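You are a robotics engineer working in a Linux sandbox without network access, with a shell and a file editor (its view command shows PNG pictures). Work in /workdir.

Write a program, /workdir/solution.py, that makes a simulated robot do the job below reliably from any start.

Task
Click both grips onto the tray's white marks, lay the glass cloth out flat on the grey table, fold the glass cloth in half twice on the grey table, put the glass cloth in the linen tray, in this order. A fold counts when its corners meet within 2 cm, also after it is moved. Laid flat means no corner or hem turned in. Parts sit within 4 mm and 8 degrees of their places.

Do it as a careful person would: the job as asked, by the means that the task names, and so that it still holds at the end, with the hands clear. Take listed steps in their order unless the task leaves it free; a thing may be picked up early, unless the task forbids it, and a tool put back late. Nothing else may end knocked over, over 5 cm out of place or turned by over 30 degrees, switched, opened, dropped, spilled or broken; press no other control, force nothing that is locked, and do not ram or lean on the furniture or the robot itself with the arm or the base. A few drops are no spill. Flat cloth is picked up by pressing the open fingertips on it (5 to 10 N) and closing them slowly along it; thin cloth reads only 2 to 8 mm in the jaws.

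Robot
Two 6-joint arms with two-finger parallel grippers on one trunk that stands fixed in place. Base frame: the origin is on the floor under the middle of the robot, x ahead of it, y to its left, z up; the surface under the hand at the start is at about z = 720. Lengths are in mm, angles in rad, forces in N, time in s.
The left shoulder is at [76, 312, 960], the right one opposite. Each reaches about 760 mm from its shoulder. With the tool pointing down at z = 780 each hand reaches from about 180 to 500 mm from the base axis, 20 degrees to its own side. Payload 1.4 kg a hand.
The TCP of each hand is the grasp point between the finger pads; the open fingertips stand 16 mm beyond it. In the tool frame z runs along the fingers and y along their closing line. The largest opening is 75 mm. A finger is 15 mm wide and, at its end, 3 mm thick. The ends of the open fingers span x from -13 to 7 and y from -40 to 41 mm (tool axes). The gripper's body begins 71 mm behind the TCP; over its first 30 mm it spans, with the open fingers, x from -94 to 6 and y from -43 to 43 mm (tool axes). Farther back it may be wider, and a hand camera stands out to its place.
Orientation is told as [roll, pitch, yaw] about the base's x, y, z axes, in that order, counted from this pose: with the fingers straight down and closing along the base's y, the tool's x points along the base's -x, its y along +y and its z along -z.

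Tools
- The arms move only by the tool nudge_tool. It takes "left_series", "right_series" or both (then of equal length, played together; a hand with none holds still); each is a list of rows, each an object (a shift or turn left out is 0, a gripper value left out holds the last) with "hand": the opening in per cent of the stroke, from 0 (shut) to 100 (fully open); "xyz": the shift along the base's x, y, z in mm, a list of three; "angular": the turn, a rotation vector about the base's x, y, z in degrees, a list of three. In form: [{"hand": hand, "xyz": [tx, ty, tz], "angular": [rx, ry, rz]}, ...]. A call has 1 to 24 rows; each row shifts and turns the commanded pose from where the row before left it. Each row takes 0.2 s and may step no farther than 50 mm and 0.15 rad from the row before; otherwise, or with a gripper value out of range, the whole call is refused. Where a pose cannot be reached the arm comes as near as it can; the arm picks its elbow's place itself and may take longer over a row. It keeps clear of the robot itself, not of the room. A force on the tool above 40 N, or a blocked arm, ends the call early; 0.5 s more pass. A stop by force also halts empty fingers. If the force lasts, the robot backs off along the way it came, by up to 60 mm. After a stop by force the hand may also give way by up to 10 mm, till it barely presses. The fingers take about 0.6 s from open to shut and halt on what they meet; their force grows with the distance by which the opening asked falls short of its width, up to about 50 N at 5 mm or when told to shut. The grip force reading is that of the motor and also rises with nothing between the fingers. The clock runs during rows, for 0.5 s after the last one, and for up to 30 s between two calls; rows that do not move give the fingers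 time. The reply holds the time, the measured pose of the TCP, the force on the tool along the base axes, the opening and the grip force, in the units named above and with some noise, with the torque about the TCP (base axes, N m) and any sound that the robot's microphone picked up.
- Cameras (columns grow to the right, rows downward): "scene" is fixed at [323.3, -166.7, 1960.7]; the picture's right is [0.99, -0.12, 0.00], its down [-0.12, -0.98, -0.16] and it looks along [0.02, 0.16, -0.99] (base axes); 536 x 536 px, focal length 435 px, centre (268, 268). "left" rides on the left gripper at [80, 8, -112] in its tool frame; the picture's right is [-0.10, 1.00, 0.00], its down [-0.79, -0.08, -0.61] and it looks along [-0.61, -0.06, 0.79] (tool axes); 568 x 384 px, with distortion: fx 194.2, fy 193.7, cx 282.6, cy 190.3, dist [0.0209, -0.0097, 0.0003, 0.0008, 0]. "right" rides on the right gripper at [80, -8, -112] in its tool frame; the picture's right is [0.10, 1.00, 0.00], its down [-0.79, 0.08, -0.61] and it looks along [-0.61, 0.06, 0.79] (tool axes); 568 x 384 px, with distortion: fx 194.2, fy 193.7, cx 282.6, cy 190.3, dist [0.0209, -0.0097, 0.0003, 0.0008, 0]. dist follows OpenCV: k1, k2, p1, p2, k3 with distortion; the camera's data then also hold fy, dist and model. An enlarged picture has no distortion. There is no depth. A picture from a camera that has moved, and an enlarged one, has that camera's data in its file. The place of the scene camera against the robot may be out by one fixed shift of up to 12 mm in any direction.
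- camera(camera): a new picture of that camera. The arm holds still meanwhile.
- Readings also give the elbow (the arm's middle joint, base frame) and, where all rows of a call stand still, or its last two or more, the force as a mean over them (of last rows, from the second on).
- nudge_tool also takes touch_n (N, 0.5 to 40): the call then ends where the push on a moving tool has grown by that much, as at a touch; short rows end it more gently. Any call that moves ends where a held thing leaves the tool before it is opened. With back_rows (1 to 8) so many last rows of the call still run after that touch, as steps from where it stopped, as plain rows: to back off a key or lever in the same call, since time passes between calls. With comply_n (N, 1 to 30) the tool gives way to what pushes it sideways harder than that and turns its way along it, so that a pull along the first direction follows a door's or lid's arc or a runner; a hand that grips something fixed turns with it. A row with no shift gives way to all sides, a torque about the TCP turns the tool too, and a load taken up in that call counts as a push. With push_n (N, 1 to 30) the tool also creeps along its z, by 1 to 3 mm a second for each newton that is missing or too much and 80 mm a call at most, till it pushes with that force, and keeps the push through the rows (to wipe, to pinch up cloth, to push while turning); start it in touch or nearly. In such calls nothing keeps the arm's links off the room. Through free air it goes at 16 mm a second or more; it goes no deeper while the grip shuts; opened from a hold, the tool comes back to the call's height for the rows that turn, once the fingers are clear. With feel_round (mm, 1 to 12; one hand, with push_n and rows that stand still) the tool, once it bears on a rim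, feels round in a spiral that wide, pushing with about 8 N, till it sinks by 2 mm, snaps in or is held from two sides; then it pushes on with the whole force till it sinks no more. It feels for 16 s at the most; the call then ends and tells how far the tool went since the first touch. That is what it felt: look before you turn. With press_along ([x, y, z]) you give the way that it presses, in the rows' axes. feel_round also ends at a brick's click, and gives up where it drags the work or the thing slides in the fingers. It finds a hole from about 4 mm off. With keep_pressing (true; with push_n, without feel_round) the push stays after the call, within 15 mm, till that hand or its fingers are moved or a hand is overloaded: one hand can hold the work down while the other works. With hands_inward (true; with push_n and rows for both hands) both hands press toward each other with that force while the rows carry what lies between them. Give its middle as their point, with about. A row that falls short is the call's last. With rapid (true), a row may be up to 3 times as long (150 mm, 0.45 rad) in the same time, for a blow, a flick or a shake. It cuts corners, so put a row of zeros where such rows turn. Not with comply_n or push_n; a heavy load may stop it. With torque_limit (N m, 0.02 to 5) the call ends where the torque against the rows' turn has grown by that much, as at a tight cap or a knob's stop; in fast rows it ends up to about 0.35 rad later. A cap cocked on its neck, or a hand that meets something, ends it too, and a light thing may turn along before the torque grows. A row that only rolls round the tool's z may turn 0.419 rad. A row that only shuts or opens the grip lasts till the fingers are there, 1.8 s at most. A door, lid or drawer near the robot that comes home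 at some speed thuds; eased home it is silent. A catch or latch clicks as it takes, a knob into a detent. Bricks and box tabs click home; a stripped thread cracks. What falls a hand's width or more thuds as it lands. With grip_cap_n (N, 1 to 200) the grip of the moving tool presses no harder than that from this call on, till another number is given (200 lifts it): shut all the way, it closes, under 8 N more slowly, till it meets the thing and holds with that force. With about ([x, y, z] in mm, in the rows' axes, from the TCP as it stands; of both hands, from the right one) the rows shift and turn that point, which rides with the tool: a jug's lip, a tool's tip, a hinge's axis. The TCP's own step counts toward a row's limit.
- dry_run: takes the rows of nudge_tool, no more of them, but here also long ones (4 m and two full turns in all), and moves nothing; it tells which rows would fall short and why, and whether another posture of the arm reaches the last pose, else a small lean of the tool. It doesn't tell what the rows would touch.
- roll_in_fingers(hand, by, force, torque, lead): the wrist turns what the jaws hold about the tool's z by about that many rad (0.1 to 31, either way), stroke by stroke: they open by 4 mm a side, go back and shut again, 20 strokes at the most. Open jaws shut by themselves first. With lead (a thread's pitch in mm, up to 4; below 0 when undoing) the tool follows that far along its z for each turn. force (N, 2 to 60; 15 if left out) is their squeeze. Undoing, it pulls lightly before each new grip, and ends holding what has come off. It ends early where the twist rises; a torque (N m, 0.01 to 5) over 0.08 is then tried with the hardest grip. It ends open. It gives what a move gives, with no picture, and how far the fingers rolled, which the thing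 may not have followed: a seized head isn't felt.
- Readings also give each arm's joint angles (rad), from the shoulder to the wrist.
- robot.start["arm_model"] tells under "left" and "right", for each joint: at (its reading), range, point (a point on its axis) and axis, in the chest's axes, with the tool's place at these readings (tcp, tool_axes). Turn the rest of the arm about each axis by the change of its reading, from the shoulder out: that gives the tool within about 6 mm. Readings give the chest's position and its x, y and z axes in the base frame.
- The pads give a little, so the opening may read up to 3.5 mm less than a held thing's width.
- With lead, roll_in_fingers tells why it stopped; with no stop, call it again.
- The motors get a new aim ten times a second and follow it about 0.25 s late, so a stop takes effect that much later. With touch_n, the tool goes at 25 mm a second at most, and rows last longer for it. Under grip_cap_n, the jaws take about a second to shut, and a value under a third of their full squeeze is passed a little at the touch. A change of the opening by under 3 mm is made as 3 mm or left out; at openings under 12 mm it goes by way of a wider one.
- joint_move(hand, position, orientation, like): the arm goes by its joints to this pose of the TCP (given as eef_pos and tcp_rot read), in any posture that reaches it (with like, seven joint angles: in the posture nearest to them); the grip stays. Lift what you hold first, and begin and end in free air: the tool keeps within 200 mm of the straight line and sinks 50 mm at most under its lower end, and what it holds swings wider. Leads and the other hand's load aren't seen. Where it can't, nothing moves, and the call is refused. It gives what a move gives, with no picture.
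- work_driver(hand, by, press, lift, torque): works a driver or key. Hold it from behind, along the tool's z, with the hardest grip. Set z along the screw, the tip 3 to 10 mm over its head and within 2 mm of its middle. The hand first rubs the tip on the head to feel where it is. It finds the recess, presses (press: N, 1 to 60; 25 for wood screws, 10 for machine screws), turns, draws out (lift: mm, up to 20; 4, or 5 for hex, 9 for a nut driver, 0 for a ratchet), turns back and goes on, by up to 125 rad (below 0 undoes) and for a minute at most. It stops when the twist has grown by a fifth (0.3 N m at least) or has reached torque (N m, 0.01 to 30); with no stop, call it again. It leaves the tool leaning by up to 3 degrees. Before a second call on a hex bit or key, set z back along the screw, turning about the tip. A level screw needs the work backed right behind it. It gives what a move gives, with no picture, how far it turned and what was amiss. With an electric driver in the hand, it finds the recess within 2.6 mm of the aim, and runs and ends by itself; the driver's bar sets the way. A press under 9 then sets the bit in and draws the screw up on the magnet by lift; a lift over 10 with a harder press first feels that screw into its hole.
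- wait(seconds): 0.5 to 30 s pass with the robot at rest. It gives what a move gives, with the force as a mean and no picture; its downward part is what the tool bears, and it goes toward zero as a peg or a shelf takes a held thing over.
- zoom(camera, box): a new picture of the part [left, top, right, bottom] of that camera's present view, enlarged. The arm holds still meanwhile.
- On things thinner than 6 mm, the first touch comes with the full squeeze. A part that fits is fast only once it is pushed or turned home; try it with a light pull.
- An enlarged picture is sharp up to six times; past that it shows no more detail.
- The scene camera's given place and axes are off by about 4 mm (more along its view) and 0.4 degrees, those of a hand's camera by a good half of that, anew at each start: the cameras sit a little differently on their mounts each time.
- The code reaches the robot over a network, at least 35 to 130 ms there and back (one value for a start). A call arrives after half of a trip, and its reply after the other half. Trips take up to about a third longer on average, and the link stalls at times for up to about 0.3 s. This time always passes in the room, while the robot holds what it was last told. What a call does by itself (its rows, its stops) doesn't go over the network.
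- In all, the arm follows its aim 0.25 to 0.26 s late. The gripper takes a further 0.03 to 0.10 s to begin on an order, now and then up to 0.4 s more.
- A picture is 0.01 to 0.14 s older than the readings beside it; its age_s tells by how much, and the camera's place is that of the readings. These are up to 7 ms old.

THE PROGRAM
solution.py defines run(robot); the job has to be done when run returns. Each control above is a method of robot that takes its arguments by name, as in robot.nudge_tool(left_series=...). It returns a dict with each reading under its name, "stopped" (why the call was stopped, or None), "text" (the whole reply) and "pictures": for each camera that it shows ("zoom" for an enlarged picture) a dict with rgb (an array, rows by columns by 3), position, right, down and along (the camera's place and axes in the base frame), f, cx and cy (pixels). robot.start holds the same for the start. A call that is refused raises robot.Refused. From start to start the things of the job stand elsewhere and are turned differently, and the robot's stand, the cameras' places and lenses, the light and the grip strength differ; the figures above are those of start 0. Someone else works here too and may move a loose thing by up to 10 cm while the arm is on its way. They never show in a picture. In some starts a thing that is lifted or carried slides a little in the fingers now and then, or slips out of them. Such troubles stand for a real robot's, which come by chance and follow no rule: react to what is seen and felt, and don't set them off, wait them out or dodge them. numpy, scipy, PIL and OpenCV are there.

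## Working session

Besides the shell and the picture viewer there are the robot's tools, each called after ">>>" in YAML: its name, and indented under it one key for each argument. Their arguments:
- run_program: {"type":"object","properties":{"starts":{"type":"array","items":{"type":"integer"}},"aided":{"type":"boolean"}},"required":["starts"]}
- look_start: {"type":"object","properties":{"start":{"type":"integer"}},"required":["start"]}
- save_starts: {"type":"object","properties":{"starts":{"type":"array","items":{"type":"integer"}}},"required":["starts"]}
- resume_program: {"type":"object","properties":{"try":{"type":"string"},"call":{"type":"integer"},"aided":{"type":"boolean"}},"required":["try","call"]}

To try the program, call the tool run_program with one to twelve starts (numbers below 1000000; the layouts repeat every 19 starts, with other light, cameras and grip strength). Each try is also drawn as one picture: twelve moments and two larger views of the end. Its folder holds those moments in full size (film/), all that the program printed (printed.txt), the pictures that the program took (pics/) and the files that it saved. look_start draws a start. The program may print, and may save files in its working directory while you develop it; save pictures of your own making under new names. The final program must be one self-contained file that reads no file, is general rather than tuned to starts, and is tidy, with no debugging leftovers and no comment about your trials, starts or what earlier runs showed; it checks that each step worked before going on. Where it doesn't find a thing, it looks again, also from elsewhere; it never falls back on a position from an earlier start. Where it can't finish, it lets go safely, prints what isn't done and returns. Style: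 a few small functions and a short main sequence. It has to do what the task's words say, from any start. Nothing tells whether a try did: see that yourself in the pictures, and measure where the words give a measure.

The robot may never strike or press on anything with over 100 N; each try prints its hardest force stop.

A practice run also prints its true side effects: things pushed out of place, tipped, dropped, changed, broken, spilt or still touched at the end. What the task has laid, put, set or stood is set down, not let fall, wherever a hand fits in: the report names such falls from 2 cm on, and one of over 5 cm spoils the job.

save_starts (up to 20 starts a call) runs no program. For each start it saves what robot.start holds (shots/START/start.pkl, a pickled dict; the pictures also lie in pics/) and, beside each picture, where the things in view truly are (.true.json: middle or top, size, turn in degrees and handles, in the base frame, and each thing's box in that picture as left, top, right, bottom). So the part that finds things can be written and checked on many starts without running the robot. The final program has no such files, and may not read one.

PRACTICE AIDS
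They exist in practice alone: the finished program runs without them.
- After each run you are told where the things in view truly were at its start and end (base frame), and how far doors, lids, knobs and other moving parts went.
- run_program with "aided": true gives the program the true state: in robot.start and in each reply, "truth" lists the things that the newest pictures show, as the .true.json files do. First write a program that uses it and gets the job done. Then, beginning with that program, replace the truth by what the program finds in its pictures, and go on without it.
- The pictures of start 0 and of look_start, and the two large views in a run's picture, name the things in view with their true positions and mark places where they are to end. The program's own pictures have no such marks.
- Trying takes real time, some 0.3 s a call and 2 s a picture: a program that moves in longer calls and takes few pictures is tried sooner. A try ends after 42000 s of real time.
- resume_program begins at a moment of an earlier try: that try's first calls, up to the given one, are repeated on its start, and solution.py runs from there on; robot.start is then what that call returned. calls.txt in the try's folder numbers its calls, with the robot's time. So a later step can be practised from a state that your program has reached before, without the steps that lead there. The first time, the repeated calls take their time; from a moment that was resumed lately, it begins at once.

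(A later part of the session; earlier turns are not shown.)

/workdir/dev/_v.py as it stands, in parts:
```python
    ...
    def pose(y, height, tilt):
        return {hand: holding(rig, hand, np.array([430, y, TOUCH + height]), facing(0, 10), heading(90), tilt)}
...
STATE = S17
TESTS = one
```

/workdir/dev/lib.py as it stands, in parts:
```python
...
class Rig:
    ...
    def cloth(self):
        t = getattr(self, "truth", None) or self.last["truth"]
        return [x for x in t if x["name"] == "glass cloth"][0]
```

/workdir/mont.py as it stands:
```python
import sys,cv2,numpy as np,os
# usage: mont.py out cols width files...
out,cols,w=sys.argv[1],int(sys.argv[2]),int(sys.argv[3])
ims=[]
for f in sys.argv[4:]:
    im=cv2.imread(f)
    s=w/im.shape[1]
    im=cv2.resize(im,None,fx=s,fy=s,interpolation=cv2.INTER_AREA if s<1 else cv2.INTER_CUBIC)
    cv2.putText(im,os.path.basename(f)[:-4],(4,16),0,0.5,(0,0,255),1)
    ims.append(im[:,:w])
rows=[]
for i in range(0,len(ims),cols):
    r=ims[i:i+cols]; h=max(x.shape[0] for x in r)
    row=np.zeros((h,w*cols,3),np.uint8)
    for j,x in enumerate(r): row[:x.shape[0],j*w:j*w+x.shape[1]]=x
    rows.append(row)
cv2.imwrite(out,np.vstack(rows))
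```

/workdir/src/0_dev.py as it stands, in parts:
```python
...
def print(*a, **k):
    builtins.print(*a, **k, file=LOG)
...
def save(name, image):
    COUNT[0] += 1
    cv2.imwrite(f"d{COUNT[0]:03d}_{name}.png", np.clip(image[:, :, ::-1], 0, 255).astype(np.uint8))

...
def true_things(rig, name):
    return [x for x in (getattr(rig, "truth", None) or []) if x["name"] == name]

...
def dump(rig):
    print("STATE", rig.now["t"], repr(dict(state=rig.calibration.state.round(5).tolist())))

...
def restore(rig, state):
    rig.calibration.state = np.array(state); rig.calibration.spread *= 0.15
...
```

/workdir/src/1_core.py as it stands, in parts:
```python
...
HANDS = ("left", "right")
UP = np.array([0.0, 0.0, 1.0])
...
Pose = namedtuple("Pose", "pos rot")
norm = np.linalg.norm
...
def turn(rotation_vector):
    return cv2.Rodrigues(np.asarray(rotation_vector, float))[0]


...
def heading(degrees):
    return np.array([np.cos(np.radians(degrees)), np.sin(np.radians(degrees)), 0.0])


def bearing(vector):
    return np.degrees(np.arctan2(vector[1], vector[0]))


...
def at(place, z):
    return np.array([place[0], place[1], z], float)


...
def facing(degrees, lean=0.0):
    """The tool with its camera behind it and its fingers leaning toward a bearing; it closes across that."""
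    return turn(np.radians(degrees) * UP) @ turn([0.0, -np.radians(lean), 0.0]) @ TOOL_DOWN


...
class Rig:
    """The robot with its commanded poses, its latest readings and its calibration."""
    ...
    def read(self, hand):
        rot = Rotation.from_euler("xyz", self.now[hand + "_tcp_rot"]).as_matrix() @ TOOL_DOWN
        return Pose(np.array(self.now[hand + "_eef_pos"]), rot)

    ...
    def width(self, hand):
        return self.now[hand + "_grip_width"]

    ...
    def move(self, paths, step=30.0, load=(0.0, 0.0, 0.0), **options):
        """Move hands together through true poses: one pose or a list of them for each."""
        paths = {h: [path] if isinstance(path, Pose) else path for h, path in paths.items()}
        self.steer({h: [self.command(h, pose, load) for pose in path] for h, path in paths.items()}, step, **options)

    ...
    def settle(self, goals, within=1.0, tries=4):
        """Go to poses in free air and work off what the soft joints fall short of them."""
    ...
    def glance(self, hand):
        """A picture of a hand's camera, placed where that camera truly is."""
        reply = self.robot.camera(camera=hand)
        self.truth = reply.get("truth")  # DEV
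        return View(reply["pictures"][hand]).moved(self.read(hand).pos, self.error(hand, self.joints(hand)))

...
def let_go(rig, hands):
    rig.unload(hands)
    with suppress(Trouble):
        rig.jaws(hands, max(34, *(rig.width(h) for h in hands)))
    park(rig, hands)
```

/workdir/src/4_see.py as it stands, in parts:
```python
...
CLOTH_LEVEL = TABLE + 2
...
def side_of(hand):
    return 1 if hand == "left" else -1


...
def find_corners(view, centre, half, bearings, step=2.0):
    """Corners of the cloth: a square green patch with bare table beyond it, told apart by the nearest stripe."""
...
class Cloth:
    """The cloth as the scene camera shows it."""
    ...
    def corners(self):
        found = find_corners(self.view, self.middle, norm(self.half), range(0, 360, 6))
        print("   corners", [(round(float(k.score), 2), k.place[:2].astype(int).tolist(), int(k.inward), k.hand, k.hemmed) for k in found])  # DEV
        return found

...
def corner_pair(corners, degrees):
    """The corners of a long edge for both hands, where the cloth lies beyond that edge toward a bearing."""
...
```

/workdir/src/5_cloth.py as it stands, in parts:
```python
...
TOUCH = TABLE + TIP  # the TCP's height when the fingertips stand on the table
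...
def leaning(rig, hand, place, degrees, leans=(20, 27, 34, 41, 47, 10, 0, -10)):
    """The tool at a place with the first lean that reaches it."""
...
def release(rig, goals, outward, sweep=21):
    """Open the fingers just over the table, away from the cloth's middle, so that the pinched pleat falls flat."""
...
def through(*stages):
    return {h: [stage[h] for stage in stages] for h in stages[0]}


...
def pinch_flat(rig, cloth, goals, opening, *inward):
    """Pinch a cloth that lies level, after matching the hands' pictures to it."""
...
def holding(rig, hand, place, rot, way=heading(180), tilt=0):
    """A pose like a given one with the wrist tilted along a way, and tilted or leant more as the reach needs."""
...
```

```bash
cd /workdir; cat src/2_vision.py src/3_tray.py
```

```text
# ---------------------------------------------------------------- pictures

class View:
    """A picture, freed of distortion and colour cast, with its camera."""

    def __init__(self, picture):
        self.centre = np.array(picture["position"], float)
        self.axes = np.array([picture["right"], picture["down"], picture["along"]], float).T
        self.focal = np.array([picture["f"], picture.get("fy", picture["f"])])
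        self.middle = np.array([picture["cx"], picture["cy"]]) - 0.5
        rgb = picture["rgb"]
        if "dist" in picture:
            lens = np.array([[self.focal[0], 0, self.middle[0]], [0, self.focal[1], self.middle[1]], [0, 0, 1]])
            rgb = cv2.undistort(rgb, lens, np.array(picture["dist"], float))
        image = cv2.GaussianBlur(rgb.astype(np.float32), (0, 0), 0.7)
        some = image.reshape(-1, 3)[::5]
        grey = some[(np.ptp(some, axis=1) < 0.22 * some.max(1)) & (some.max(1) > 70)]
        cast = np.median(grey / grey.mean(1, keepdims=True), axis=0) if len(grey) > 200 else np.ones(3)
        self.image = (image / cast).astype(np.float32)
        self.scored = {None: self.image}

    def moved(self, pivot, change):
        """The same picture with its camera shifted, and turned about a pivot."""
        view, spin = copy.copy(self), turn(change[3:])
        view.centre, view.axes = pivot + change[:3] + spin @ (self.centre - pivot), spin @ self.axes
        return view

    def pixels(self, points):
        local = (np.asarray(points, float) - self.centre) @ self.axes
        return local[..., :2] / np.maximum(local[..., 2:], 1.0) * self.focal + self.middle

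    def sample(self, points, score=None):
        """The picture's colours, or a score of them, at a two-dimensional array of points."""
        where = self.pixels(points).astype(np.float32)
        if score not in self.scored:
            self.scored[score] = score(self.image)
        return cv2.remap(self.scored[score], where[..., 0], where[..., 1], cv2.INTER_LINEAR)


def grid(centre, half, degrees=0.0, step=1.0):
    """Level points round a centre, out to half[0] along a bearing and half[1] across it."""
    along, across = (np.arange(-reach, reach + step / 2, step) for reach in np.broadcast_to(half, 2))
    return centre + along[:, None, None] * heading(degrees) + across[None, :, None] * heading(degrees + 90)


def greenness(image):
    return (image[..., 1] - image[..., 0]) / (image[..., 1] + image[..., 0] + 20) - 0.09


def lightness(image):
    return image.mean(-1)


def saturation(image):
    return (image[..., 1] - image[..., 2]) / (image[..., 1] + image[..., 2] + 20)


def yellow_hue(image):
    red, green, blue = np.moveaxis(image, -1, 0)
    return np.minimum(saturation(image) - 0.07, (0.4 * (green - blue) - np.abs(red - 1.08 * green)) / (green + 20))


def tray_colour(image):
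    colours = image[yellow_hue(image) > 0]
    if len(colours) < 500:
        raise Trouble("the tray is not in sight")
    return np.median(colours[colours[:, 1] > 0.75 * np.percentile(colours[:, 1], 95)], axis=0)


def yellowness(image):
    _, green, blue = tray_colour(image)
    return np.minimum(2 * yellow_hue(image), 0.4 * ((image[..., 1] - image[..., 2]) / (green - blue) - 0.4))


def darkness(image):
    return np.minimum(0.58 - image[..., 1] / tray_colour(image)[1], 0.32 - saturation(image))


def biggest(mask):
    labels, count = ndimage.label(mask)
    return labels == 1 + np.argmax(np.bincount(labels.ravel())[1:]) if count else mask


def borders(score):
    """Where a score changes sign: places as (column, row), and unit normals that point uphill."""
    inside = score > 0
    rows, cols = np.nonzero(inside & ~ndimage.binary_erosion(inside, border_value=1))
    slopes = np.gradient(cv2.GaussianBlur(np.tanh(12 * score), (0, 0), 1.5))
    normals = np.c_[slopes[1][rows, cols], slopes[0][rows, cols]]
    normals /= norm(normals, axis=1, keepdims=True) + 1e-9
    return np.c_[cols, rows] - 0.45 * normals, normals


def clear_of_fingers(view, pose, width, places):
    """Which places of a hand's picture are neither at its margin nor at the gripper."""
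    tip = view.pixels(pose.pos + TIP * pose.rot[:, 2])
    across, below = (places - tip).T
    inside = (places > 5).all(1) & (places < np.array(view.image.shape[1::-1]) - 6).all(1)
    return inside & ((below < -8) | (np.abs(across) > 0.72 * width + 20 + 1.05 * below))


def drawn(view, points, tangents):
    """An anticlockwise outline as a view shows it: places and inward normals."""
    places = view.pixels(points)
    along = view.pixels(points + tangents) - places
    return places, np.c_[along[:, 1], -along[:, 0]] / (norm(along, axis=1, keepdims=True) + 1e-9)


def align(places, normals, draw, prior, blur=1.0):
    """Fit draw(change) -> (places, normals) to seen borders: the change, its covariance, the number that fit."""
    root = np.linalg.cholesky(prior)
    guess = np.zeros(len(root))
    for gate in (40, 28, 20, 14, 10, 7, 5, 4, 3, 2.5, 2, 2):
        model, front = draw(root @ guess)
        weight = 2.0 * gate + 4
        far, near = cKDTree(np.c_[model, weight * front]).query(np.c_[places, weight * normals])
        miss = ((places - model[near]) * front[near]).sum(1)
        trust = (far < 1.5 * gate + 4) / (1 + (2.5 * miss / gate) ** 2) ** 2 / (blur * (1.0 + gate)) ** 2
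        slopes = np.array([((draw(root @ guess + 0.01 * way)[0] - model)[near] * front[near]).sum(1) * 100 for way in root.T])
        certainty = (slopes * trust) @ slopes.T + np.eye(len(root))
        guess += np.linalg.solve(certainty, (slopes * trust) @ miss - guess)
    return root @ guess, root @ np.linalg.solve(certainty, root.T), int(((np.abs(miss) < 1.5) & (far < 7)).sum())



# ---------------------------------------------------------------- the tray and its grips

FLOOR, RIM, WALL = TABLE + 5, TABLE + 40, 4.0
GRIP_LENGTH, GRIP_WIDTH, GRIP_HEIGHT = 80.0, 14.0, 22.0
SLOT = 12.0  # how far a grip goes down over the rim
GRASP = 20.0  # from a held grip's foot up to the TCP
CARRY = RIM + GRASP + 9
NEAR, FAR = -1, 1


class Tray(namedtuple("Tray", "centre yaw bare")):
    """The tray's place, and the sides whose white marks are in view."""

    HALF = np.array([165.0, 125.0])

    def point(self, along, across, z):
        return at(self.centre, z) + along * heading(self.yaw) + across * heading(self.yaw + 90)

    def local(self, places):
        return (places - at(self.centre, 0)) @ np.c_[heading(self.yaw), heading(self.yaw + 90)]

    def mark(self, side):
        return self.point(side * (self.HALF[0] - WALL / 2), 0, RIM)

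    def level_under(self, place):
        """The height at which a grip's foot stands there."""
        beyond = (np.abs(self.local(place)) - self.HALF).max()
        return FLOOR if beyond < -8 else TABLE if beyond > 6 else RIM - SLOT + 2

    def outline(self, view):
        """The yellow silhouette: the rim where a wall is seen from within, else the wall's shaded foot, and the marks' ends."""
        radius, points, tangents = 20.0, [], []
        for quarter, signs in enumerate(((1, 1), (-1, 1), (-1, -1), (1, -1))):
            hub, start = self.point(*(self.HALF - radius) * signs, 0), self.yaw + 90 * quarter
            steps = [(angle, 0.0) for angle in range(0, 90, 6)] + [(90, run) for run in np.arange(0, 2 * (self.HALF[quarter % 2] - radius), 2.0)]
            points += [hub + radius * heading(start + angle) + run * heading(start + 180) for angle, run in steps]
            tangents += [heading(start + angle + 90) for angle, _ in steps]
        points, tangents = np.array(points), np.array(tangents)
        points[:, 2] = np.where(np.cross(tangents, view.centre - points)[:, 2] > 0, RIM - 1, TABLE + 9)
        yellow = np.abs(self.local(points)[:, 1]) > GRIP_LENGTH / 2 + 6
        pieces = [(points[yellow], tangents[yellow])]
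        for side in self.bare:
            for end in (-1, 1):
                over = np.array([self.point(side * (self.HALF[0] - min(run, WALL)), end * GRIP_LENGTH / 2, RIM - max(run - WALL, 0)) for run in range(14)])
                pieces.append((over[:-1], -side * end * np.diff(over, axis=0)))
        return [np.vstack(part) for part in zip(*pieces)]


def find_tray(rig, bare=()):
    points = grid(at((450, 250), RIM), 400, step=4)
    yellow = biggest(ndimage.binary_opening(rig.look(points[100, 100], 400).sample(points, yellowness) > 0, iterations=2))
    if yellow.sum() * 16 < 2 * Tray.HALF.prod():
        raise Trouble("the tray is not in sight")
    centre, size, angle = cv2.minAreaRect(points[yellow][:, :2].astype(np.float32))
    rough = np.r_[centre, wrap(angle + 90 * (size[0] < size[1]), 180)]
    view = rig.look(centre, 210)

    def tray(change):
        return Tray(rough[:2] + change[:2], rough[2] + change[2], tuple(bare))

    change = align(*borders(yellowness(view.image)), lambda c: drawn(view, *tray(c).outline(view)), np.diag([15.0, 15.0, 5.0]) ** 2)[0]
    print("   tray", tray(change).centre, round(tray(change).yaw, 2), [(t["centre"], t["yaw"] + 90) for t in true_things(rig, "linen tray") if "centre" in t])  # DEV
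    return tray(change)


def find_grips(view, centre, half):
    """The middles and bearings of dark bars of a grip's size."""
    points = grid(centre, half, step=0.5)
    dark = view.sample(points, darkness)
    labels, count = ndimage.label(ndimage.binary_opening(dark > 0, iterations=7))
    found = []
    for label in range(1, count + 1):
        blob = points[labels == label]
        spreads, axes = np.linalg.eigh(np.cov(blob[:, :2].T))
        width, length = np.sqrt(12 * np.abs(spreads))
        if 10 < width < 32 and 68 < length < 100 and len(blob) / 4 > 0.85 * width * length and np.percentile(dark[labels == label], 85) > 0.12:
            print("      grip", blob.mean(0), round(width, 1), round(length, 1), round(bearing(axes[:, 1]), 1), round(np.percentile(dark[labels == label], 85), 2))  # DEV
            found.append((blob.mean(0), bearing(axes[:, 1])))
    return found


def astride(rig, place, line):
    """The left tool upright at a place, set to close across a line."""
    poses = [Pose(place, facing(wrap(line + 90, 180) - 90 + half)) for half in (0, 180)]
    poses = [pose for pose in poses if rig.reaches("left", pose) and rig.reaches("left", raised(pose, 30))]
    if not poses:
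        raise Trouble("a place on the tray is out of reach")
    return min(poses, key=lambda pose: abs(rig.arms["left"].solve(pose)[0][5]) + 0.2 * norm(turn_between(pose.rot, rig.pose("left").rot)))


def holds_grip(rig):
    return abs(rig.width("left") - GRIP_WIDTH + 1) < 2.5


def grasp(rig, goal):
    """Come down astride a grip and shut the fingers on it."""
    rig.jaws(["left"], 34)
    rig.settle({"left": raised(goal, 26)}, within=2)
    rig.settle({"left": goal}, within=2, tries=1)
    rig.jaws(["left"], 0)
    if not holds_grip(rig):
        raise Trouble("the fingers did not get the grip")


def pick_grip(rig, tray, centre, line):
    """Take a grip by its middle and lift it just over the rim's height."""
    foot = tray.level_under(centre)
    goal = astride(rig, at(centre, foot + GRASP), line)
    rig.jaws(["left"], 60)
    for height in (100, 55):
        rig.travel({"left": raised(goal, height)})
        view = rig.locate("left", tray.outline, yellowness)
    seen = [grip for grip in find_grips(view, at(centre, foot + GRIP_HEIGHT / 2), 70) if norm((grip[0] - centre)[:2]) < 20]
    if not seen:
        raise Trouble("the grip is no longer there")
    centre, line = seen[0]
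    goal = Pose(at(centre, foot + GRASP), turn(np.radians(wrap(line - bearing(goal.rot[:, 0]), 180)) * UP) @ goal.rot)
    grasp(rig, goal)
    rig.move({"left": Pose(at(centre, CARRY), goal.rot)}, step=20)


def held_middle(view, pose):
    """How far the middle of the held grip lies from the TCP, judged by its sides and its end under the camera."""
    line = bearing(-pose.rot[:, 0])
    top = grid(pose.pos - 27 * heading(line) + (GRIP_HEIGHT - GRASP - 1) * UP, (6, 16), line, 0.25)
    dark = biggest(view.sample(top, darkness) > 0)
    if abs(dark.mean() * 32 - GRIP_WIDTH) > 4:
        raise Trouble("the grip does not lie straight in the fingers")
    across = (top[dark].mean(0) - pose.pos) @ heading(line + 90)
    foot = grid(pose.pos - 40 * heading(line) + across * heading(line + 90) - GRASP * UP, (25, 16), line, 0.25)
    ends = np.where(biggest(view.sample(foot, darkness) > 0), (foot - pose.pos) @ heading(line), 0.0).min(0)
    along = np.sort(ends)[12] + GRIP_LENGTH / 2
    print("      held", round(along, 1), round(across, 1), "width", round(dark.mean() * 32, 1))  # DEV
    return along * heading(line) + across * heading(line + 90)


def mark_middle(view, tray, side, line):
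    """The middle of a white mark, judged by its end under the camera."""
    colours = view.sample(grid(tray.mark(side) - GRIP_LENGTH / 2 * heading(line) - UP, (15, 0.5), line, 0.25)).mean(1)
    whiteness = colours[:, 2] / (colours[:, 1] + 1)
    bare, white = np.median(whiteness[:12]), np.median(whiteness[-12:])
    print("      mark", round(15 - 30 * np.mean(whiteness > (bare + white) / 2), 1), round(bare, 2), round(white, 2))  # DEV
    if white - bare < 0.15:
        raise Trouble("the white mark is not in sight")
    return tray.mark(side) + (15 - 30 * np.mean(whiteness > (bare + white) / 2)) * heading(line)


def line_up(rig, tray, side):
    """Bring the held grip over a mark; gives the pose in which it would sit home."""
    over = astride(rig, at(tray.mark(side), CARRY), tray.yaw + 90)
    rig.travel({"left": Pose(over.pos - 45 * side * heading(tray.yaw), over.rot)})
    view, along = rig.locate("left", tray.outline, yellowness), -over.rot[:, 0]
    seat = mark_middle(view, tray, side, bearing(along)) - held_middle(view, rig.pose("left")) + (GRASP - SLOT) * UP
    rig.settle({"left": Pose(seat + (SLOT + 7) * UP, over.rot)}, within=2.5)
    before = rig.pose("left").pos
    rig.locate("left", tray._replace(bare=[other for other in tray.bare if other != side]).outline, yellowness)
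    return Pose(seat + along * (along @ (rig.pose("left").pos - before)), over.rot)


def slot_on(rig, seat):
    """Lower the held grip over the rim; where it lands on the rim's top, try a little to each side."""
    for offset in (0, 1.4, -1.4, 2.8, -2.8):
        goal = Pose(seat.pos + offset * seat.rot[:, 1], seat.rot)
        rig.settle({"left": raised(goal, SLOT + 4)}, within=0.8)
        rig.glance("left"); true_grips(rig, "over")  # DEV
        for force in (2, 9):
            rig.press({"left": raised(goal, 5)}, force)
            print(f"      in {offset} {force}", rig.pose('left').pos - goal.pos)  # DEV
            if rig.pose("left").pos[2] < seat.pos[2] + 0.6 * SLOT:
                return goal
    raise Trouble("the grip would not go over the rim")


def press_home(rig, seat, clicks):
    """Press till the grip snaps, which it does only right on its mark."""
    for offset in (0, 2.5, -2.5, 5, -5):
        goal = Pose(seat.pos + offset * seat.rot[:, 0], seat.rot)
        if rig.clicks == clicks:
            rig.settle({"left": raised(goal, 5)}, within=1.2, tries=3)
        with suppress(Trouble):
            for force in (9, 16, 22, 27):
                if rig.clicks == clicks:
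                    rig.press({"left": goal}, force)
                    print(f"      press {offset} {force}", rig.pose('left').pos - goal.pos, rig.now["left_contact_force"][2])  # DEV


def fit_grip(rig, tray, side):
    """Take the nearest loose grip and click it on; one that will not go on is stood back in the tray."""
    grips = find_grips(rig.look(tray.centre, 270), at(tray.centre, FLOOR + GRIP_HEIGHT / 2), 260)
    loose = [grip for grip in grips if all(norm(grip[0] - tray.mark(done)) > 45 for done in (NEAR, FAR) if done not in tray.bare)]
    if not loose:
        raise Trouble("no loose grip is in sight")
    pick_grip(rig, tray, *min(loose, key=lambda grip: (tray.level_under(grip[0]) == TABLE, norm(grip[0] - tray.mark(side)))))
    clicks, why = rig.clicks, "the grip did not snap on"
    try:
        press_home(rig, slot_on(rig, line_up(rig, tray, side)), clicks)
    except Trouble as trouble:
        why = str(trouble)
    if rig.clicks == clicks:
        if holds_grip(rig):
            places = at(rig.pose("left").pos, CARRY), tray.point(0, 0, CARRY), tray.point(0, 0, FLOOR + GRASP)
            rig.move({"left": [Pose(place, rig.pose("left").rot) for place in places]}, step=15)
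        raise Trouble(why)


def slide_tray(rig, tray, vector):
    """Slide the tray by its near grip."""
    goal = astride(rig, tray.mark(NEAR) + (GRASP - SLOT) * UP, tray.yaw + 90)
    rig.travel({"left": raised(goal, 50)})
    rig.locate("left", tray.outline, yellowness)
    grasp(rig, goal)
    rig.settle({"left": Pose(goal.pos + vector, goal.rot)}, within=4, tries=2)


def pull_needed(rig, tray):
    """How far the tray has to come nearer for its far mark to be within easy reach."""
    for pull in range(0, 200, 5):
        with suppress(Trouble):
            astride(rig, at(tray.mark(FAR), CARRY) + (25 - pull) * heading(0), tray.yaw + 90)
            return pull
    raise Trouble("the tray is out of reach")


def fit_grips(rig):
    """Click on the near grip and then the far one; for that one the tray is drawn within reach, and put back."""
    bare, pulled = [NEAR, FAR], 0.0
    for _ in range(12):
        try:
            tray = find_tray(rig, bare)
            true_grips(rig)  # DEV
            pull = pull_needed(rig, tray) if bare == [FAR] else 0 if bare else -pulled
            if abs(pull) > 12:
                slide_tray(rig, tray, -pull * heading(0))
                pulled += pull
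            elif bare:
                fit_grip(rig, tray, bare[0])
                bare.pop(0)
            else:
                return
        except Trouble as trouble:
            print(f"Looking again: {trouble}.")
        let_go(rig, ["left"])
    raise Trouble("the grips would not go on")
```

```bash
cd /workdir; for f in dev/s4.py dev/x1.py dev/x5.py dev/x4.py dev/x2.py b.sh x2.sh lg.sh v.sh; do echo "--- $f"; cat $f; done; ls; ls runs 2>/dev/null | tail -5
```

```text
--- dev/s4.py

def spread(rig, middle):
    for _ in range(5):
        cloth = Cloth(rig)
        flat = cloth.flat_corners()
        dump(rig)
        if flat:
            return cloth, flat
        corners = corner_pair(cloth.corners(), 0)
        left = corners["left"]
        if norm(left.place - corners["right"].place) < 300:
            target = left.place + 130 * heading(left.inward + 135)
            draw_out(rig, "right", left, (max(target[0], 350), target[1]))
        else:
            hang_and_lay(rig, corners, middle)
    raise Trouble("not flat")

def run(robot):
    rig = Rig(robot)
    park(rig)
    tray = find_tray(rig, (NEAR, FAR))
    sight_tray(rig, tray)
    edge = min(tray.point(a, -125, 0)[1] for a in (-150, 150))
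    middle = min(-100, edge - 283)
    try:
        cloth, flat = spread(rig, middle)
        first_fold(rig, cloth, flat, edge)
        cloth = Cloth(rig); dump(rig)
        second_fold(rig, cloth)
    except (Trouble, IndexError, TypeError) as t:
        builtins.print("FAILED", repr(t))
        let_go(rig, HANDS)
    print("   box", Cloth(rig).box())
    dump(rig)
--- dev/x1.py

STATES = {
 0: [0.00689, -0.00404, -0.00713, 0.03469, -0.01203, -0.05227, -0.00091, 0.00323, 0.00249, 0.02232, 0.03771, -0.03328, 2.75096, -3.23293, 0.3904],
 9: [0.01133, -0.00254, 0.00293, 0.01339, -0.02272, 0.02784, -0.00551, 0.00347, -0.00515, 0.04974, 0.01699, -0.02762, -1.61899, 5.63935, 0.21074],
 17: [0.00038, -0.00282, -0.00323, -0.06381, -0.01329, 0.07439, -0.00961, -0.00132, -0.00182, -0.00823, 0.01173, 0.00875, 0.0765, -8.49927, -0.13416]}
def look(rig, tag):
    v = rig.glance("left"); c = np.array(true_things(rig, "glass cloth")[0]["own_corners"]); save("peek", v.image)
    print("  ", tag, c.astype(int).tolist(), "0-3", (c[0] - c[3]).astype(int), "1-2", (c[1] - c[2]).astype(int))

def double_over(rig, goals, opening, half, target, way, tilts):
    line = goals["left"].pos - goals["right"].pos
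    square = np.cross(UP, way) * np.sign(np.cross(UP, way) @ line)
    spin = turn(np.radians(wrap(bearing(square) - bearing(line))) * UP)
    def both(centre, height, share):
        places = {h: at(centre + side_of(h) * (norm(line) + 4) / 2 * square, TOUCH + height) for h in HANDS}
        return {h: holding(rig, h, places[h], spin @ goals[h].rot, way, tilts[h][0] + share * (tilts[h][1] - tilts[h][0])) for h in HANDS}
    end = np.array([455.0, 30, 0]); start = end - 320 * way
    rig.move(through(both(goals["right"].pos + line / 2, 140, 0), both(start + 120 * way, 270, 0)), step=20)
    look(rig, "free")
    pass
    rig.move(both(start, 255, 0), step=15); look(rig, "start")
    for travel, height in ((50, 212), (110, 200), (190, 125), (298, 22), (320, 9)):
        rig.move(both(start + travel * way, height, 1 - height / 255), step=15); look(rig, f"{travel},{height}")
    release(rig, both(end, 3, 1), dict.fromkeys(HANDS, way), 21)

def run(robot):
    rig = Rig(robot)
    restore(rig, STATES[ARGS])
    try:
        cloth = Cloth(rig)
        first_fold(rig, cloth, cloth.flat_corners(), 200)
    except (Trouble, IndexError, TypeError) as t:
        builtins.print("FAILED", repr(t))
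        let_go(rig, HANDS)
    Cloth(rig); dump(rig)
--- dev/x5.py

def look(rig, tag, hand="left"):
    v = rig.glance(hand); c = np.array(true_things(rig, "glass cloth")[0]["own_corners"]); save("peek", v.image)
    print("  ", tag, c.mean(0).astype(int), (c - c.mean(0)).round().astype(int).tolist(), "max", round(max(norm(a - b) for a in c for b in c)))

def two(rig, cloth, opening=72, shift=0):
    centre, size, line = cloth.box()
    goals = {}
    for hand in HANDS:
        outward = side_of(hand) * heading(line + 90)
        end = cloth.stripe_border(centre - STRIPE / 2 * heading(line) + (size[1] / 2 - 25) * outward, line) + (25 if hand == "left" else 15) * outward + shift * heading(line)
        goals[hand] = line_pose(rig, hand, end, -outward, bearing(-outward))
    pinch_flat(rig, cloth, goals, opening)
    span, m = norm(goals["left"].pos - goals["right"].pos) + 4, (goals["left"].pos + goals["right"].pos)[1] / 2
    def both(x, height, tilt):
        return {h: holding(rig, h, np.array([x, m + side_of(h) * span / 2, TOUCH + height]), facing(-90 * side_of(h), 20), heading(180), tilt) for h in HANDS}
    d = 165 - opening / 2
    rig.move(through(both(goals["left"].pos[0], 100, 0), both(520, d + 45, 15), both(600, d + 26, 25)), step=20); look(rig, "free")
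    for x, height, tilt in ((550, d - 17, 25), (470, d - 30, 15), (380, 25, 10), (320, 9, 5)):
        rig.move(both(x, height, tilt), step=15); look(rig, f"{x},{height}")
    release(rig, both(320, 3, 0), dict.fromkeys(HANDS, heading(180)), 45)

def one(rig, cloth, opening=72, shift=0, hand="right"):
    centre, size, line = cloth.box(); line = line % 180
    print("   box", centre, size, line)
    goal = leaning(rig, hand, at(centre + shift * heading(line), TOUCH), line - 90, (10, 20, 27, 34))
    pinch_flat(rig, cloth, {hand: goal}, opening)
    d = 247 - opening / 2
    def pose(y, height, tilt):
        return {hand: holding(rig, hand, np.array([430, y, TOUCH + height]), facing(0, 10), heading(90), tilt)}
    rig.move(through(pose(goal.pos[1], 140, 0), pose(-200, d + 60, 0), pose(-380, d + 40, 0)), step=20); look(rig, "free", hand)
    for y, height, tilt in ((-330, d - 17, 10), (-230, d - 30, 10), (-50, 25, 10), (20, 9, 5)):
        rig.move(pose(y, height, tilt), step=15); look(rig, f"{y},{height}", hand)
    release(rig, pose(20, 3, 0), {hand: heading(90)}, 45)

def run(robot):
    rig = Rig(robot)
    restore(rig, STATE)
    try:
        TESTS(rig, Cloth(rig))
    except (Trouble, IndexError, TypeError) as t:
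        builtins.print("FAILED", repr(t))
        let_go(rig, HANDS)
    Cloth(rig); look(rig, "end", "scene") if 0 else None; dump(rig)
--- dev/x4.py

def look(rig, tag):
    v = rig.glance("left"); c = np.array(true_things(rig, "glass cloth")[0]["own_corners"]); save("peek", v.image)
    print("  ", tag, c.astype(int).tolist(), "0-3", (c[0] - c[3]).astype(int), "1-2", (c[1] - c[2]).astype(int))

def run(robot):
    rig = Rig(robot)
    restore(rig, STATE)
    dn, df, opening = TESTS
    cloth = Cloth(rig); flat = cloth.flat_corners()
    near, far = cloth.middle_line(*(flat["left"] + flat["right"]) / 2)
    line, way = unit(far - near), heading(90)
    left, right = line_pose(rig, "left", near + dn * way, line, bearing(line)), line_pose(rig, "right", far + df * way, -line, bearing(line))
    rig.travel({"right": Pose(np.array([540.0, -410.0, 870.0]), facing(0, 25))})
    pinch_flat(rig, cloth, {"left": left}, opening); look(rig, "left pinched")
    left = Pose(left.pos, facing(bearing(line), 14))
    rig.move({"left": holding(rig, "left", left.pos + 12 * UP, left.rot, way, 35)}, step=15)
    pinch_flat(rig, cloth, {"right": right}, opening); look(rig, "right pinched")
    rig.move({h: [holding(rig, h, p.pos + z * UP, p.rot, way, t) for z in (140, 270)] for h, p, t in (("left", left, 50), ("right", right, -22))}, step=20)
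    look(rig, "free")
--- dev/x2.py

def run(robot):
    rig = Rig(robot)
    restore(rig, STATE)
    cloth = Cloth(rig)
    centre, size, line = cloth.box()
    for end, opening, inside, roll, force in TESTS:
        corner = centre + end * (size[0] / 2 + 7 * (end < 0)) * heading(line) - 7 * (end < 0) * heading(line) - size[1] / 2 * heading(line + 90)
        place = at(corner - end * (INS[end]) * heading(line) + inside * heading(line + 90), TOUCH + 1)
        try:
            goal = leaning(rig, "right", place, line, (10, 0, 20, 27, 34, 41))
            goal = Pose(goal.pos, turn(np.radians(roll) * heading(line)) @ goal.rot)
            pinch_flat(rig, cloth, {"right": goal}, opening)
            rig.move({"right": raised(goal, 70)})
            print("TEST", end, opening, inside, roll, "w", rig.width("right")); peek(rig, "right")
            release(rig, {"right": goal}, {"right": -heading(line + 90)})
        except Trouble as t:
            print("TEST", end, opening, inside, roll, "failed", t); let_go(rig, ["right"])
    Cloth(rig)
INS = {-1: 22, 1: 14}
--- b.sh
#!/bin/bash
./mk.sh src/1_core.py src/0_dev.py src/2_vision.py src/3_tray.py src/4_see.py src/5_cloth.py "$@"
--- x2.sh
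#!/bin/bash
S=$(grep STATE runs/$1/log.txt | tail -1 | sed 's/.*\[/[/; s/\].*/]/')
(cat dev/$2.py; echo "STATE = $S"; echo "TESTS = $3") > dev/_v.py; ./b.sh dev/_v.py | head -1
--- lg.sh
#!/bin/bash
for r in runs/$1_*; do echo == $r; grep -v "locate\|STATE\|   tray\|$2XXX" $r/log.txt | sed 's/01,12,23,30,02,13://; s/TRUE cloth/T/' | cut -c1-${W:-210}; done
--- v.sh
#!/bin/bash
sed "s/ARGS/$2/" dev/$1.py > dev/_v.py; ./b.sh dev/_v.py | head -1
__pycache__
b.sh
dev
gl.sh
kin_test.py
lg.sh
m.png
m1.png
mk.sh
mont.py
pics
runs
shots
solution.py
src
start0
v.sh
x2.sh
043_start9
044_start9
045_start9
046_start17
047_start17
```

```bash
cd /workdir; ./lg.sh 046 'holding\|'; ./lg.sh 036 'holding\|'; ls runs/046_start17; cat runs/046_start17/printed.txt | tail -20
```

```text
== runs/046_start17
   T [[276, -174, 721], [610, -166, 721], [611, -176, 722], [275, -173, 723]] 0.5 736.0  [334.1  10.1 336.    2.4 335.  335.1] {}
   pinch left off [-0.8 -0.3 -0.1] [-1.5 -0.9 -1.3] tilt [ 0.  -0.4] F 14.2 w 12.4
   pinch right off [-0.2  0.6  1.1] [ 3.1  0.7 -0.7] tilt [ 0.  -0.5] F 13.2 w 3.8
   widths [12.0, 3.8]
   free [ 594 -177  744] [[-2, -10, -6], [1, 10, -1], [13, 9, 1], [-13, -8, 6]] max 31
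   550,112.0 [ 569 -178  723] [[6, -9, -3], [6, 12, 0], [12, 9, 1], [-24, -13, 1]] max 42
   470,99.0 [ 519 -182  723] [[5, -9, -2], [5, 12, 1], [11, 9, 3], [-22, -12, -2]] max 39
   380,25 [ 487 -187  722] [[5, -8, -2], [5, 11, 1], [12, 8, 2], [-22, -12, -2]] max 40
   320,9 [ 446 -185  724] [[4, -8, -2], [4, 12, 0], [6, 8, 2], [-16, -10, -2]] max 30
   T [[418, -196, 722], [416, -176, 725], [417, -180, 727], [399, -197, 721]] 0.27 748.0  [20.3  4.6 25.5 19.1 16.8 27.3] {}
== runs/036_start17
   T [[297, 159, 721], [624, 166, 721], [642, -325, 721], [312, -327, 721]] 0.97 729.0  [327.1 491.3 330.  486.2 594.4 583.4] {}
   corners [(0.95, [636, 155], -174, 'right', False), (0.94, [320, -333], 0, 'right', True), (0.93, [653, -337], -180, 'left', False), (0.88, [311, 152], -6, 'left', True)]
   flat? [486.  332.8 493.1 325.3] [597.  582.6] 0.983
   lengths [475 483 484 487 488 486 488 490 491] middles [ 5.3  1.   0.3 -0.6 -0.3  0.3  0.   0.6 -0.1] [-3.  -0.1]
   pinch left off [-0.2 -1.6  2.7] [-0.2 -1.8 -0.4] tilt [-0.2  0.1] F 12.6 w 2.0
   widths [2.0]
   pinch right off [1.8 1.2 6.9] [6.5 3.  1.4] tilt [ 0.2 -0.3] F 14.3 w 2.8
   widths [2.8]
   free [[267, -158, 760], [596, -114, 750], [598, -152, 748], [267, -156, 768]] 0-3 [ 0 -2 -8] 1-2 [-2 38  2]
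   free+3s [[267, -156, 761], [596, -117, 750], [597, -144, 748], [266, -154, 768]] 0-3 [ 1 -2 -7] 1-2 [-1 27  2]
   start [[274, -281, 747], [603, -242, 744], [604, -269, 742], [272, -278, 755]] 0-3 [ 2 -3 -8] 1-2 [-1 27  2]
   50,212 [[271, -256, 721], [604, -230, 721], [603, -255, 721], [271, -256, 724]] 0-3 [ 0  0 -3] 1-2 [ 1 25  0]
   110,200 [[272, -233, 721], [603, -206, 721], [602, -225, 721], [272, -230, 723]] 0-3 [ 0 -3 -2] 1-2 [ 1 19  0]
   190,125 [[274, -224, 721], [605, -206, 721], [604, -225, 721], [272, -223, 722]] 0-3 [ 2 -1 -1] 1-2 [ 1 19  0]
   298,22 [[277, -195, 721], [610, -181, 721], [610, -196, 721], [275, -194, 722]] 0-3 [ 2 -1 -1] 1-2 [ 0 15  0]
   320,9 [[276, -176, 721], [611, -166, 721], [611, -176, 722], [275, -175, 722]] 0-3 [ 1 -1 -1] 1-2 [ 0 10 -1]
   T [[276, -174, 721], [610, -166, 721], [611, -176, 722], [275, -173, 723]] 0.5 736.0  [334.1  10.1 336.    2.4 335.  335.1] {}
calls.txt
d001_cloth.png
d002_loc_left.png
d003_loc_right.png
d004_loc_left.png
d005_loc_right.png
d006_peek.png
d007_peek.png
d008_peek.png
d009_peek.png
d010_peek.png
d011_cloth.png
film
film.png
log.txt
pics
printed.txt
solution.py
```

```bash
cd /workdir; python3 mont.py m.png 3 500 runs/046_start17/d001_cloth.png runs/046_start17/d011_cloth.png runs/046_start17/d006_peek.png runs/046_start17/d007_peek.png runs/046_start17/d009_peek.png runs/046_start17/d010_peek.png; cat start0/pics/000_scene.true.json 2>/dev/null | head -c 2500; ls start0/pics shots | head -30
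```

```text
shots:
0
1
10
11
12
13
14
15
16
17
18
19
2
20
21
22
23
24
25
26
27
28
29
3
30
31
32
33
34
```

View /workdir/m.png

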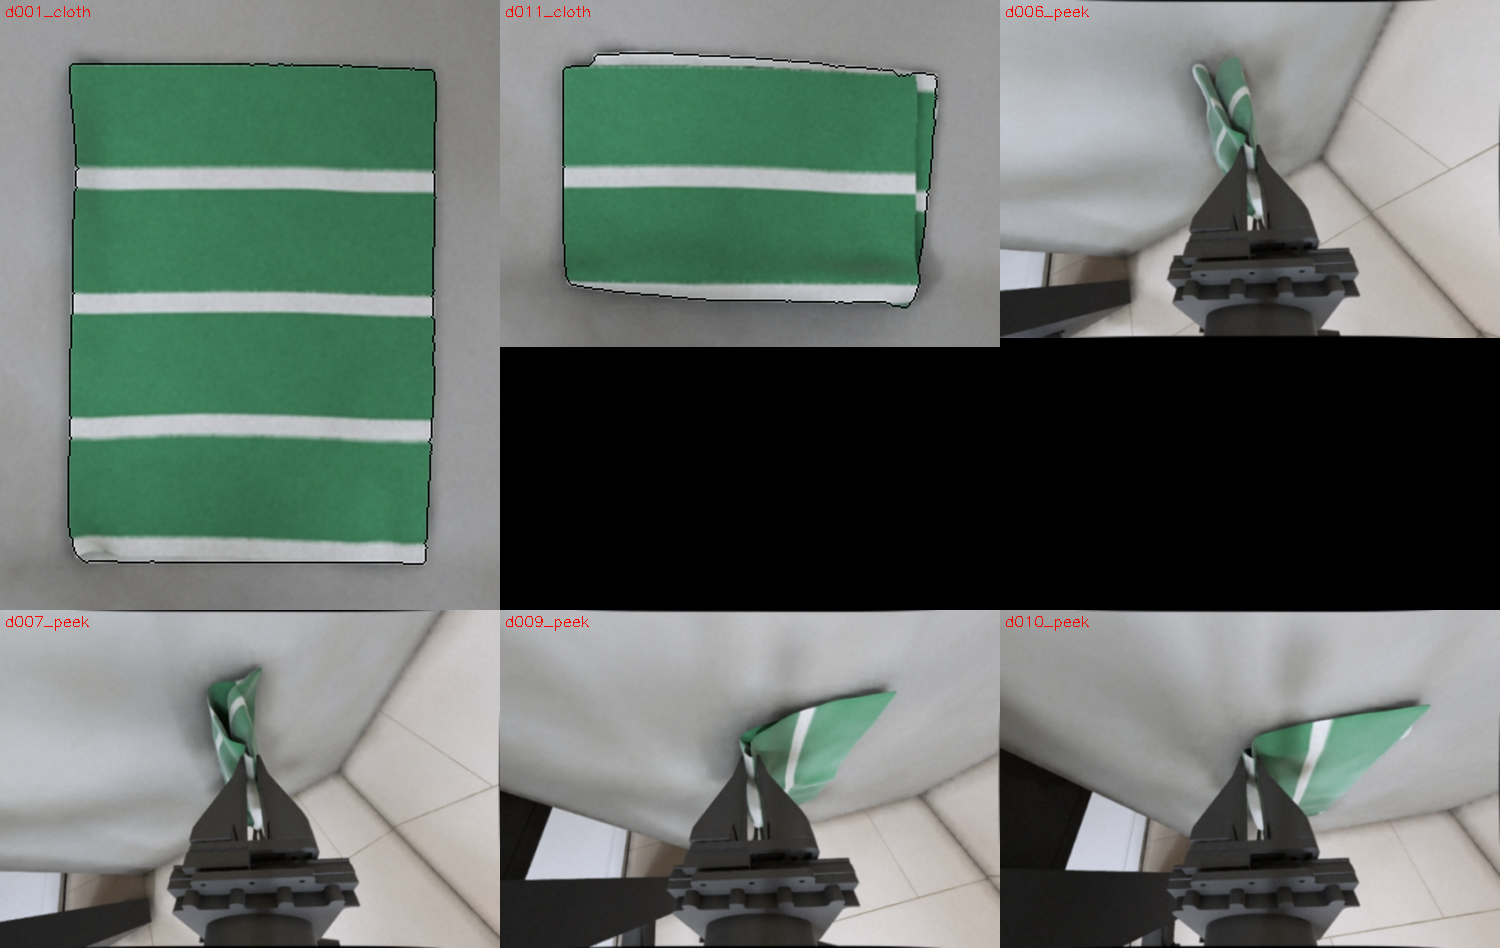

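```bash
cd /workdir
cat > dev/y1.py <<'E'

def look(rig, tag, hand="right"):
    v = rig.glance(hand); c = np.array(true_things(rig, "glass cloth")[0]["own_corners"]); save("peek", v.image)
    print("  ", tag, rig.pose(hand).pos.round(), c[1].astype(int), (c - c[1]).round().astype(int).tolist(), "max", round(max(norm(a - b) for a in c for b in c)), "w", rig.width("left"), rig.width("right"))
    return v

def sweep_pose(rig, hand, place, inward, roll):
    goal = leaning(rig, hand, at(place, TOUCH + 1), inward - 90 * side_of(hand))
    return Pose(goal.pos, turn(np.radians(roll) * heading(inward - 90)) @ goal.rot)

def classical(rig, cloth, opening=40, inside=12, along=20, roll=4, ahead=30, tilt=10):
    near = corner_pair(cloth.corners(), 0)
    way = heading(bearing(near["left"].place - near["right"].place) - 90)
    goals = {h: sweep_pose(rig, h, k.place + inside * way - side_of(h) * along * np.cross(UP, way), bearing(way), roll) for h, k in near.items()}
    ends = pinch_flat(rig, cloth, goals, opening)
    look(rig, "pinched")
    def stage(forward, height, tilt=0):
        return {h: holding(rig, h, at(e.pos + forward * way + side_of(h) * 2 * np.cross(UP, way), TOUCH + height), facing(bearing(way) - 90 * side_of(h), 20), way, tilt) for h, e in ends.items()}
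    rig.move(through(stage(0, 60), stage(10, 135)), step=15); look(rig, "top")
    rig.move(stage(60, 115), step=15)
    far = {}
    for h in HANDS:
        view = look(rig, "over", h)
        seen = [k for k in find_corners(view, ends[h].pos * [1, 1, 0] + 180 * way, 90, bearing(-way) + np.arange(-12, 13, 3), step=1.0) if k.hand != h]
        print("   far", h, [(round(float(k.score), 2), k.place[:2].round(1).tolist(), int(k.inward), k.hand, k.hemmed) for k in seen])
        far[h] = seen[0].place
    def final(back, height, tilt):
        return {h: holding(rig, h, at(far[h] - (ahead + back) * way - side_of(h) * along * np.cross(UP, way), TOUCH + height), facing(bearing(way) - 90 * side_of(h), 20), way, tilt) for h in HANDS}
    rig.move(through(final(40, 85, 0), final(12, 45, tilt)), step=15)
    rig.settle(final(0, 12, tilt), within=2, tries=2); look(rig, "down"); look(rig, "down", "left"); dump(rig)
    release(rig, final(0, 6, tilt), dict.fromkeys(HANDS, way), 45)

def run(robot):
    rig = Rig(robot)
    restore(rig, STATE)
    try:
        TESTS(rig, Cloth(rig))
    except (Trouble, IndexError, TypeError) as t:
        builtins.print("FAILED", repr(t))
        let_go(rig, HANDS)
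    Cloth(rig); dump(rig)
E
./x2.sh 036_start17 y1 "classical"; tail -3 runs/036_start17/calls.txt
```

```text
built
119 180.0 s nudge_tool
120 180.0 s zoom
121 180.1 s zoom
```

>>> resume_program:
  try: "036_start17"
  call: 121
  aided: true

```text
start 17: the program ran to its end; ended at 213 s after 27 calls; force stops 0; side effects: none; picture: runs/048_start17/film.png
truly, at the start (base frame, mm): linen tray middle [397.0, 372.0, 740.0], turned -91.0 degrees; tray grip middle [348.0, 393.0, 736.0], turned -91.0 degrees; tray grip middle [447.0, 351.0, 736.0], turned -91.0 degrees; glass cloth middle [439.0, -168.0, 738.0], its own corners [[384.0, -54.0, 721.0], [526.0, -78.0, 721.0], [432.0, -200.0, 743.0], [275.0, -260.0, 722.0]], 30% lying open; grey table top [547.0, 39.0, 720.0], turned -90.0 degrees; linen tray top [397.0, 372.0, 725.0], turned -1.0 degrees
truly, at the end (base frame, mm): linen tray middle [397.0, 372.0, 740.0], turned -91.0 degrees; tray grip middle [348.0, 393.0, 736.0], turned -91.0 degrees; tray grip middle [447.0, 351.0, 736.0], turned -91.0 degrees; glass cloth middle [408.0, -70.0, 727.0], its own corners [[281.0, -144.0, 721.0], [543.0, -191.0, 722.0], [531.0, -203.0, 721.0], [353.0, -164.0, 731.0]], 36% lying open; grey table top [547.0, 39.0, 720.0], turned -90.0 degrees; linen tray top [397.0, 372.0, 725.0], turned -1.0 degrees
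FAILED IndexError('list index out of range')
```

```bash
cd /workdir; ./lg.sh 048 'holding\|'; python3 mont.py m.png 3 500 runs/048_start17/d*peek.png runs/048_start17/d*cloth.png
```

```text
== runs/048_start17
   T [[276, -174, 721], [610, -166, 721], [611, -176, 722], [275, -173, 723]] 0.5 736.0  [334.1  10.1 336.    2.4 335.  335.1] {}
   corners [(1.0, [626, 61], -180, 'right', False), (0.96, [285, -182], 0, 'right', True), (0.95, [289, 61], 0, 'left', True), (0.87, [620, -188], 174, 'left', False)]
   pinch right off [-0.3 -0.1  0.9] [ 1.6  0.  -2.3] tilt [-3.8 -4.4] F 11.3 w 3.8
   pinch left off [ 0.6 -0.8  0.5] [-2.8 -2.2 -0.9] tilt [4.3 3.3] F 15.7 w 3.8
   widths [3.2, 3.2]
   pinched [ 297. -161.  761.] [ 597 -172  722] [[-311, 15, 31], [0, 0, 0], [-11, -13, -1], [-312, 11, 32]] max 314 w 3.2 3.2
   top [ 307. -163.  869.] [ 544 -191  722] [[-250, 33, 139], [0, 0, 0], [-12, -12, -1], [-251, 29, 140]] max 289 w 3.4 3.2
   over [359.  41. 851.] [ 543 -191  722] [[-198, 31, 121], [0, 0, 0], [-11, -12, -1], [-199, 28, 123]] max 236 w 3.4 3.2
   far left []
   T [[281, -144, 721], [543, -191, 722], [531, -203, 721], [353, -164, 731]] 0.36 767.0  [266.2  17.  182.5  75.4 256.9 192.1] {}
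```

View /workdir/m.png

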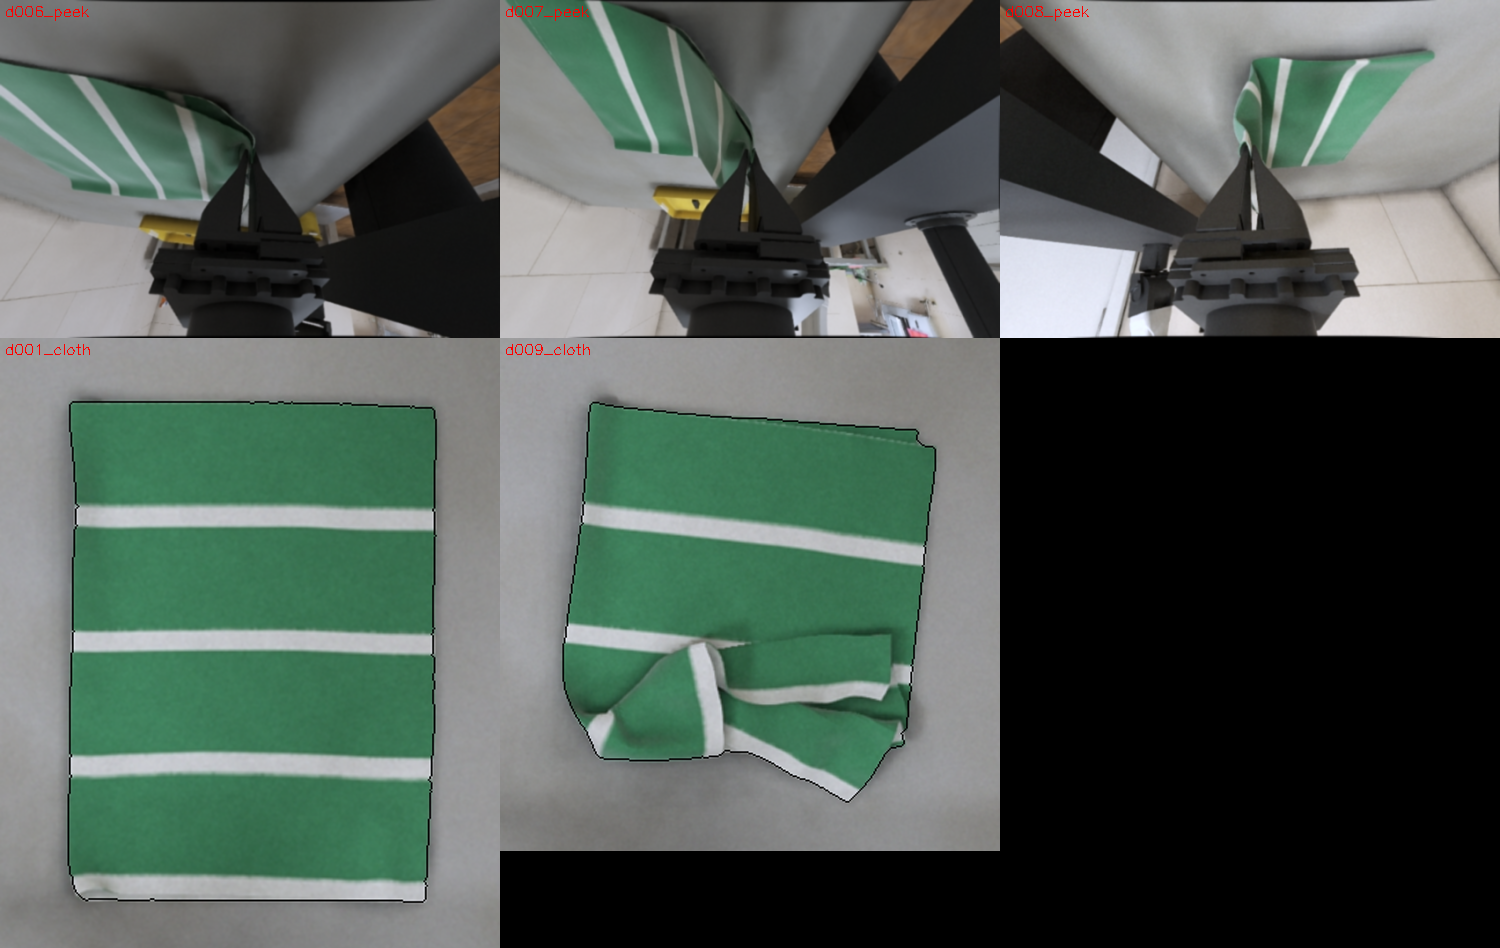

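```bash
cd /workdir; python3 - <<'E'
s=open('dev/y1.py').read()
s=s.replace("ends = pinch_flat(rig, cloth, goals, opening)","ends = pinch_flat(rig, cloth, goals, opening, dict.fromkeys(HANDS, drift * way))")
s=s.replace("tilt=10):","tilt=10, drift=1):")
s=s.replace("rig.move(through(stage(0, 60), stage(10, 135)), step=15); look(rig, \"top\")\n    rig.move(stage(60, 115), step=15)","rig.move(through(stage(-10, 60), stage(-15, 185)), step=15); look(rig, \"top\")\n    rig.move(through(stage(-10, 130), stage(35, 120)), step=15)")
s=s.replace("ends[h].pos * [1, 1, 0] + 180 * way, 90,","at(ends[h].pos + 170 * way, CLOTH_LEVEL), 130,")
open('dev/y1.py','w').write(s)
E
./x2.sh 036_start17 y1 "classical"
```

```text
built
```

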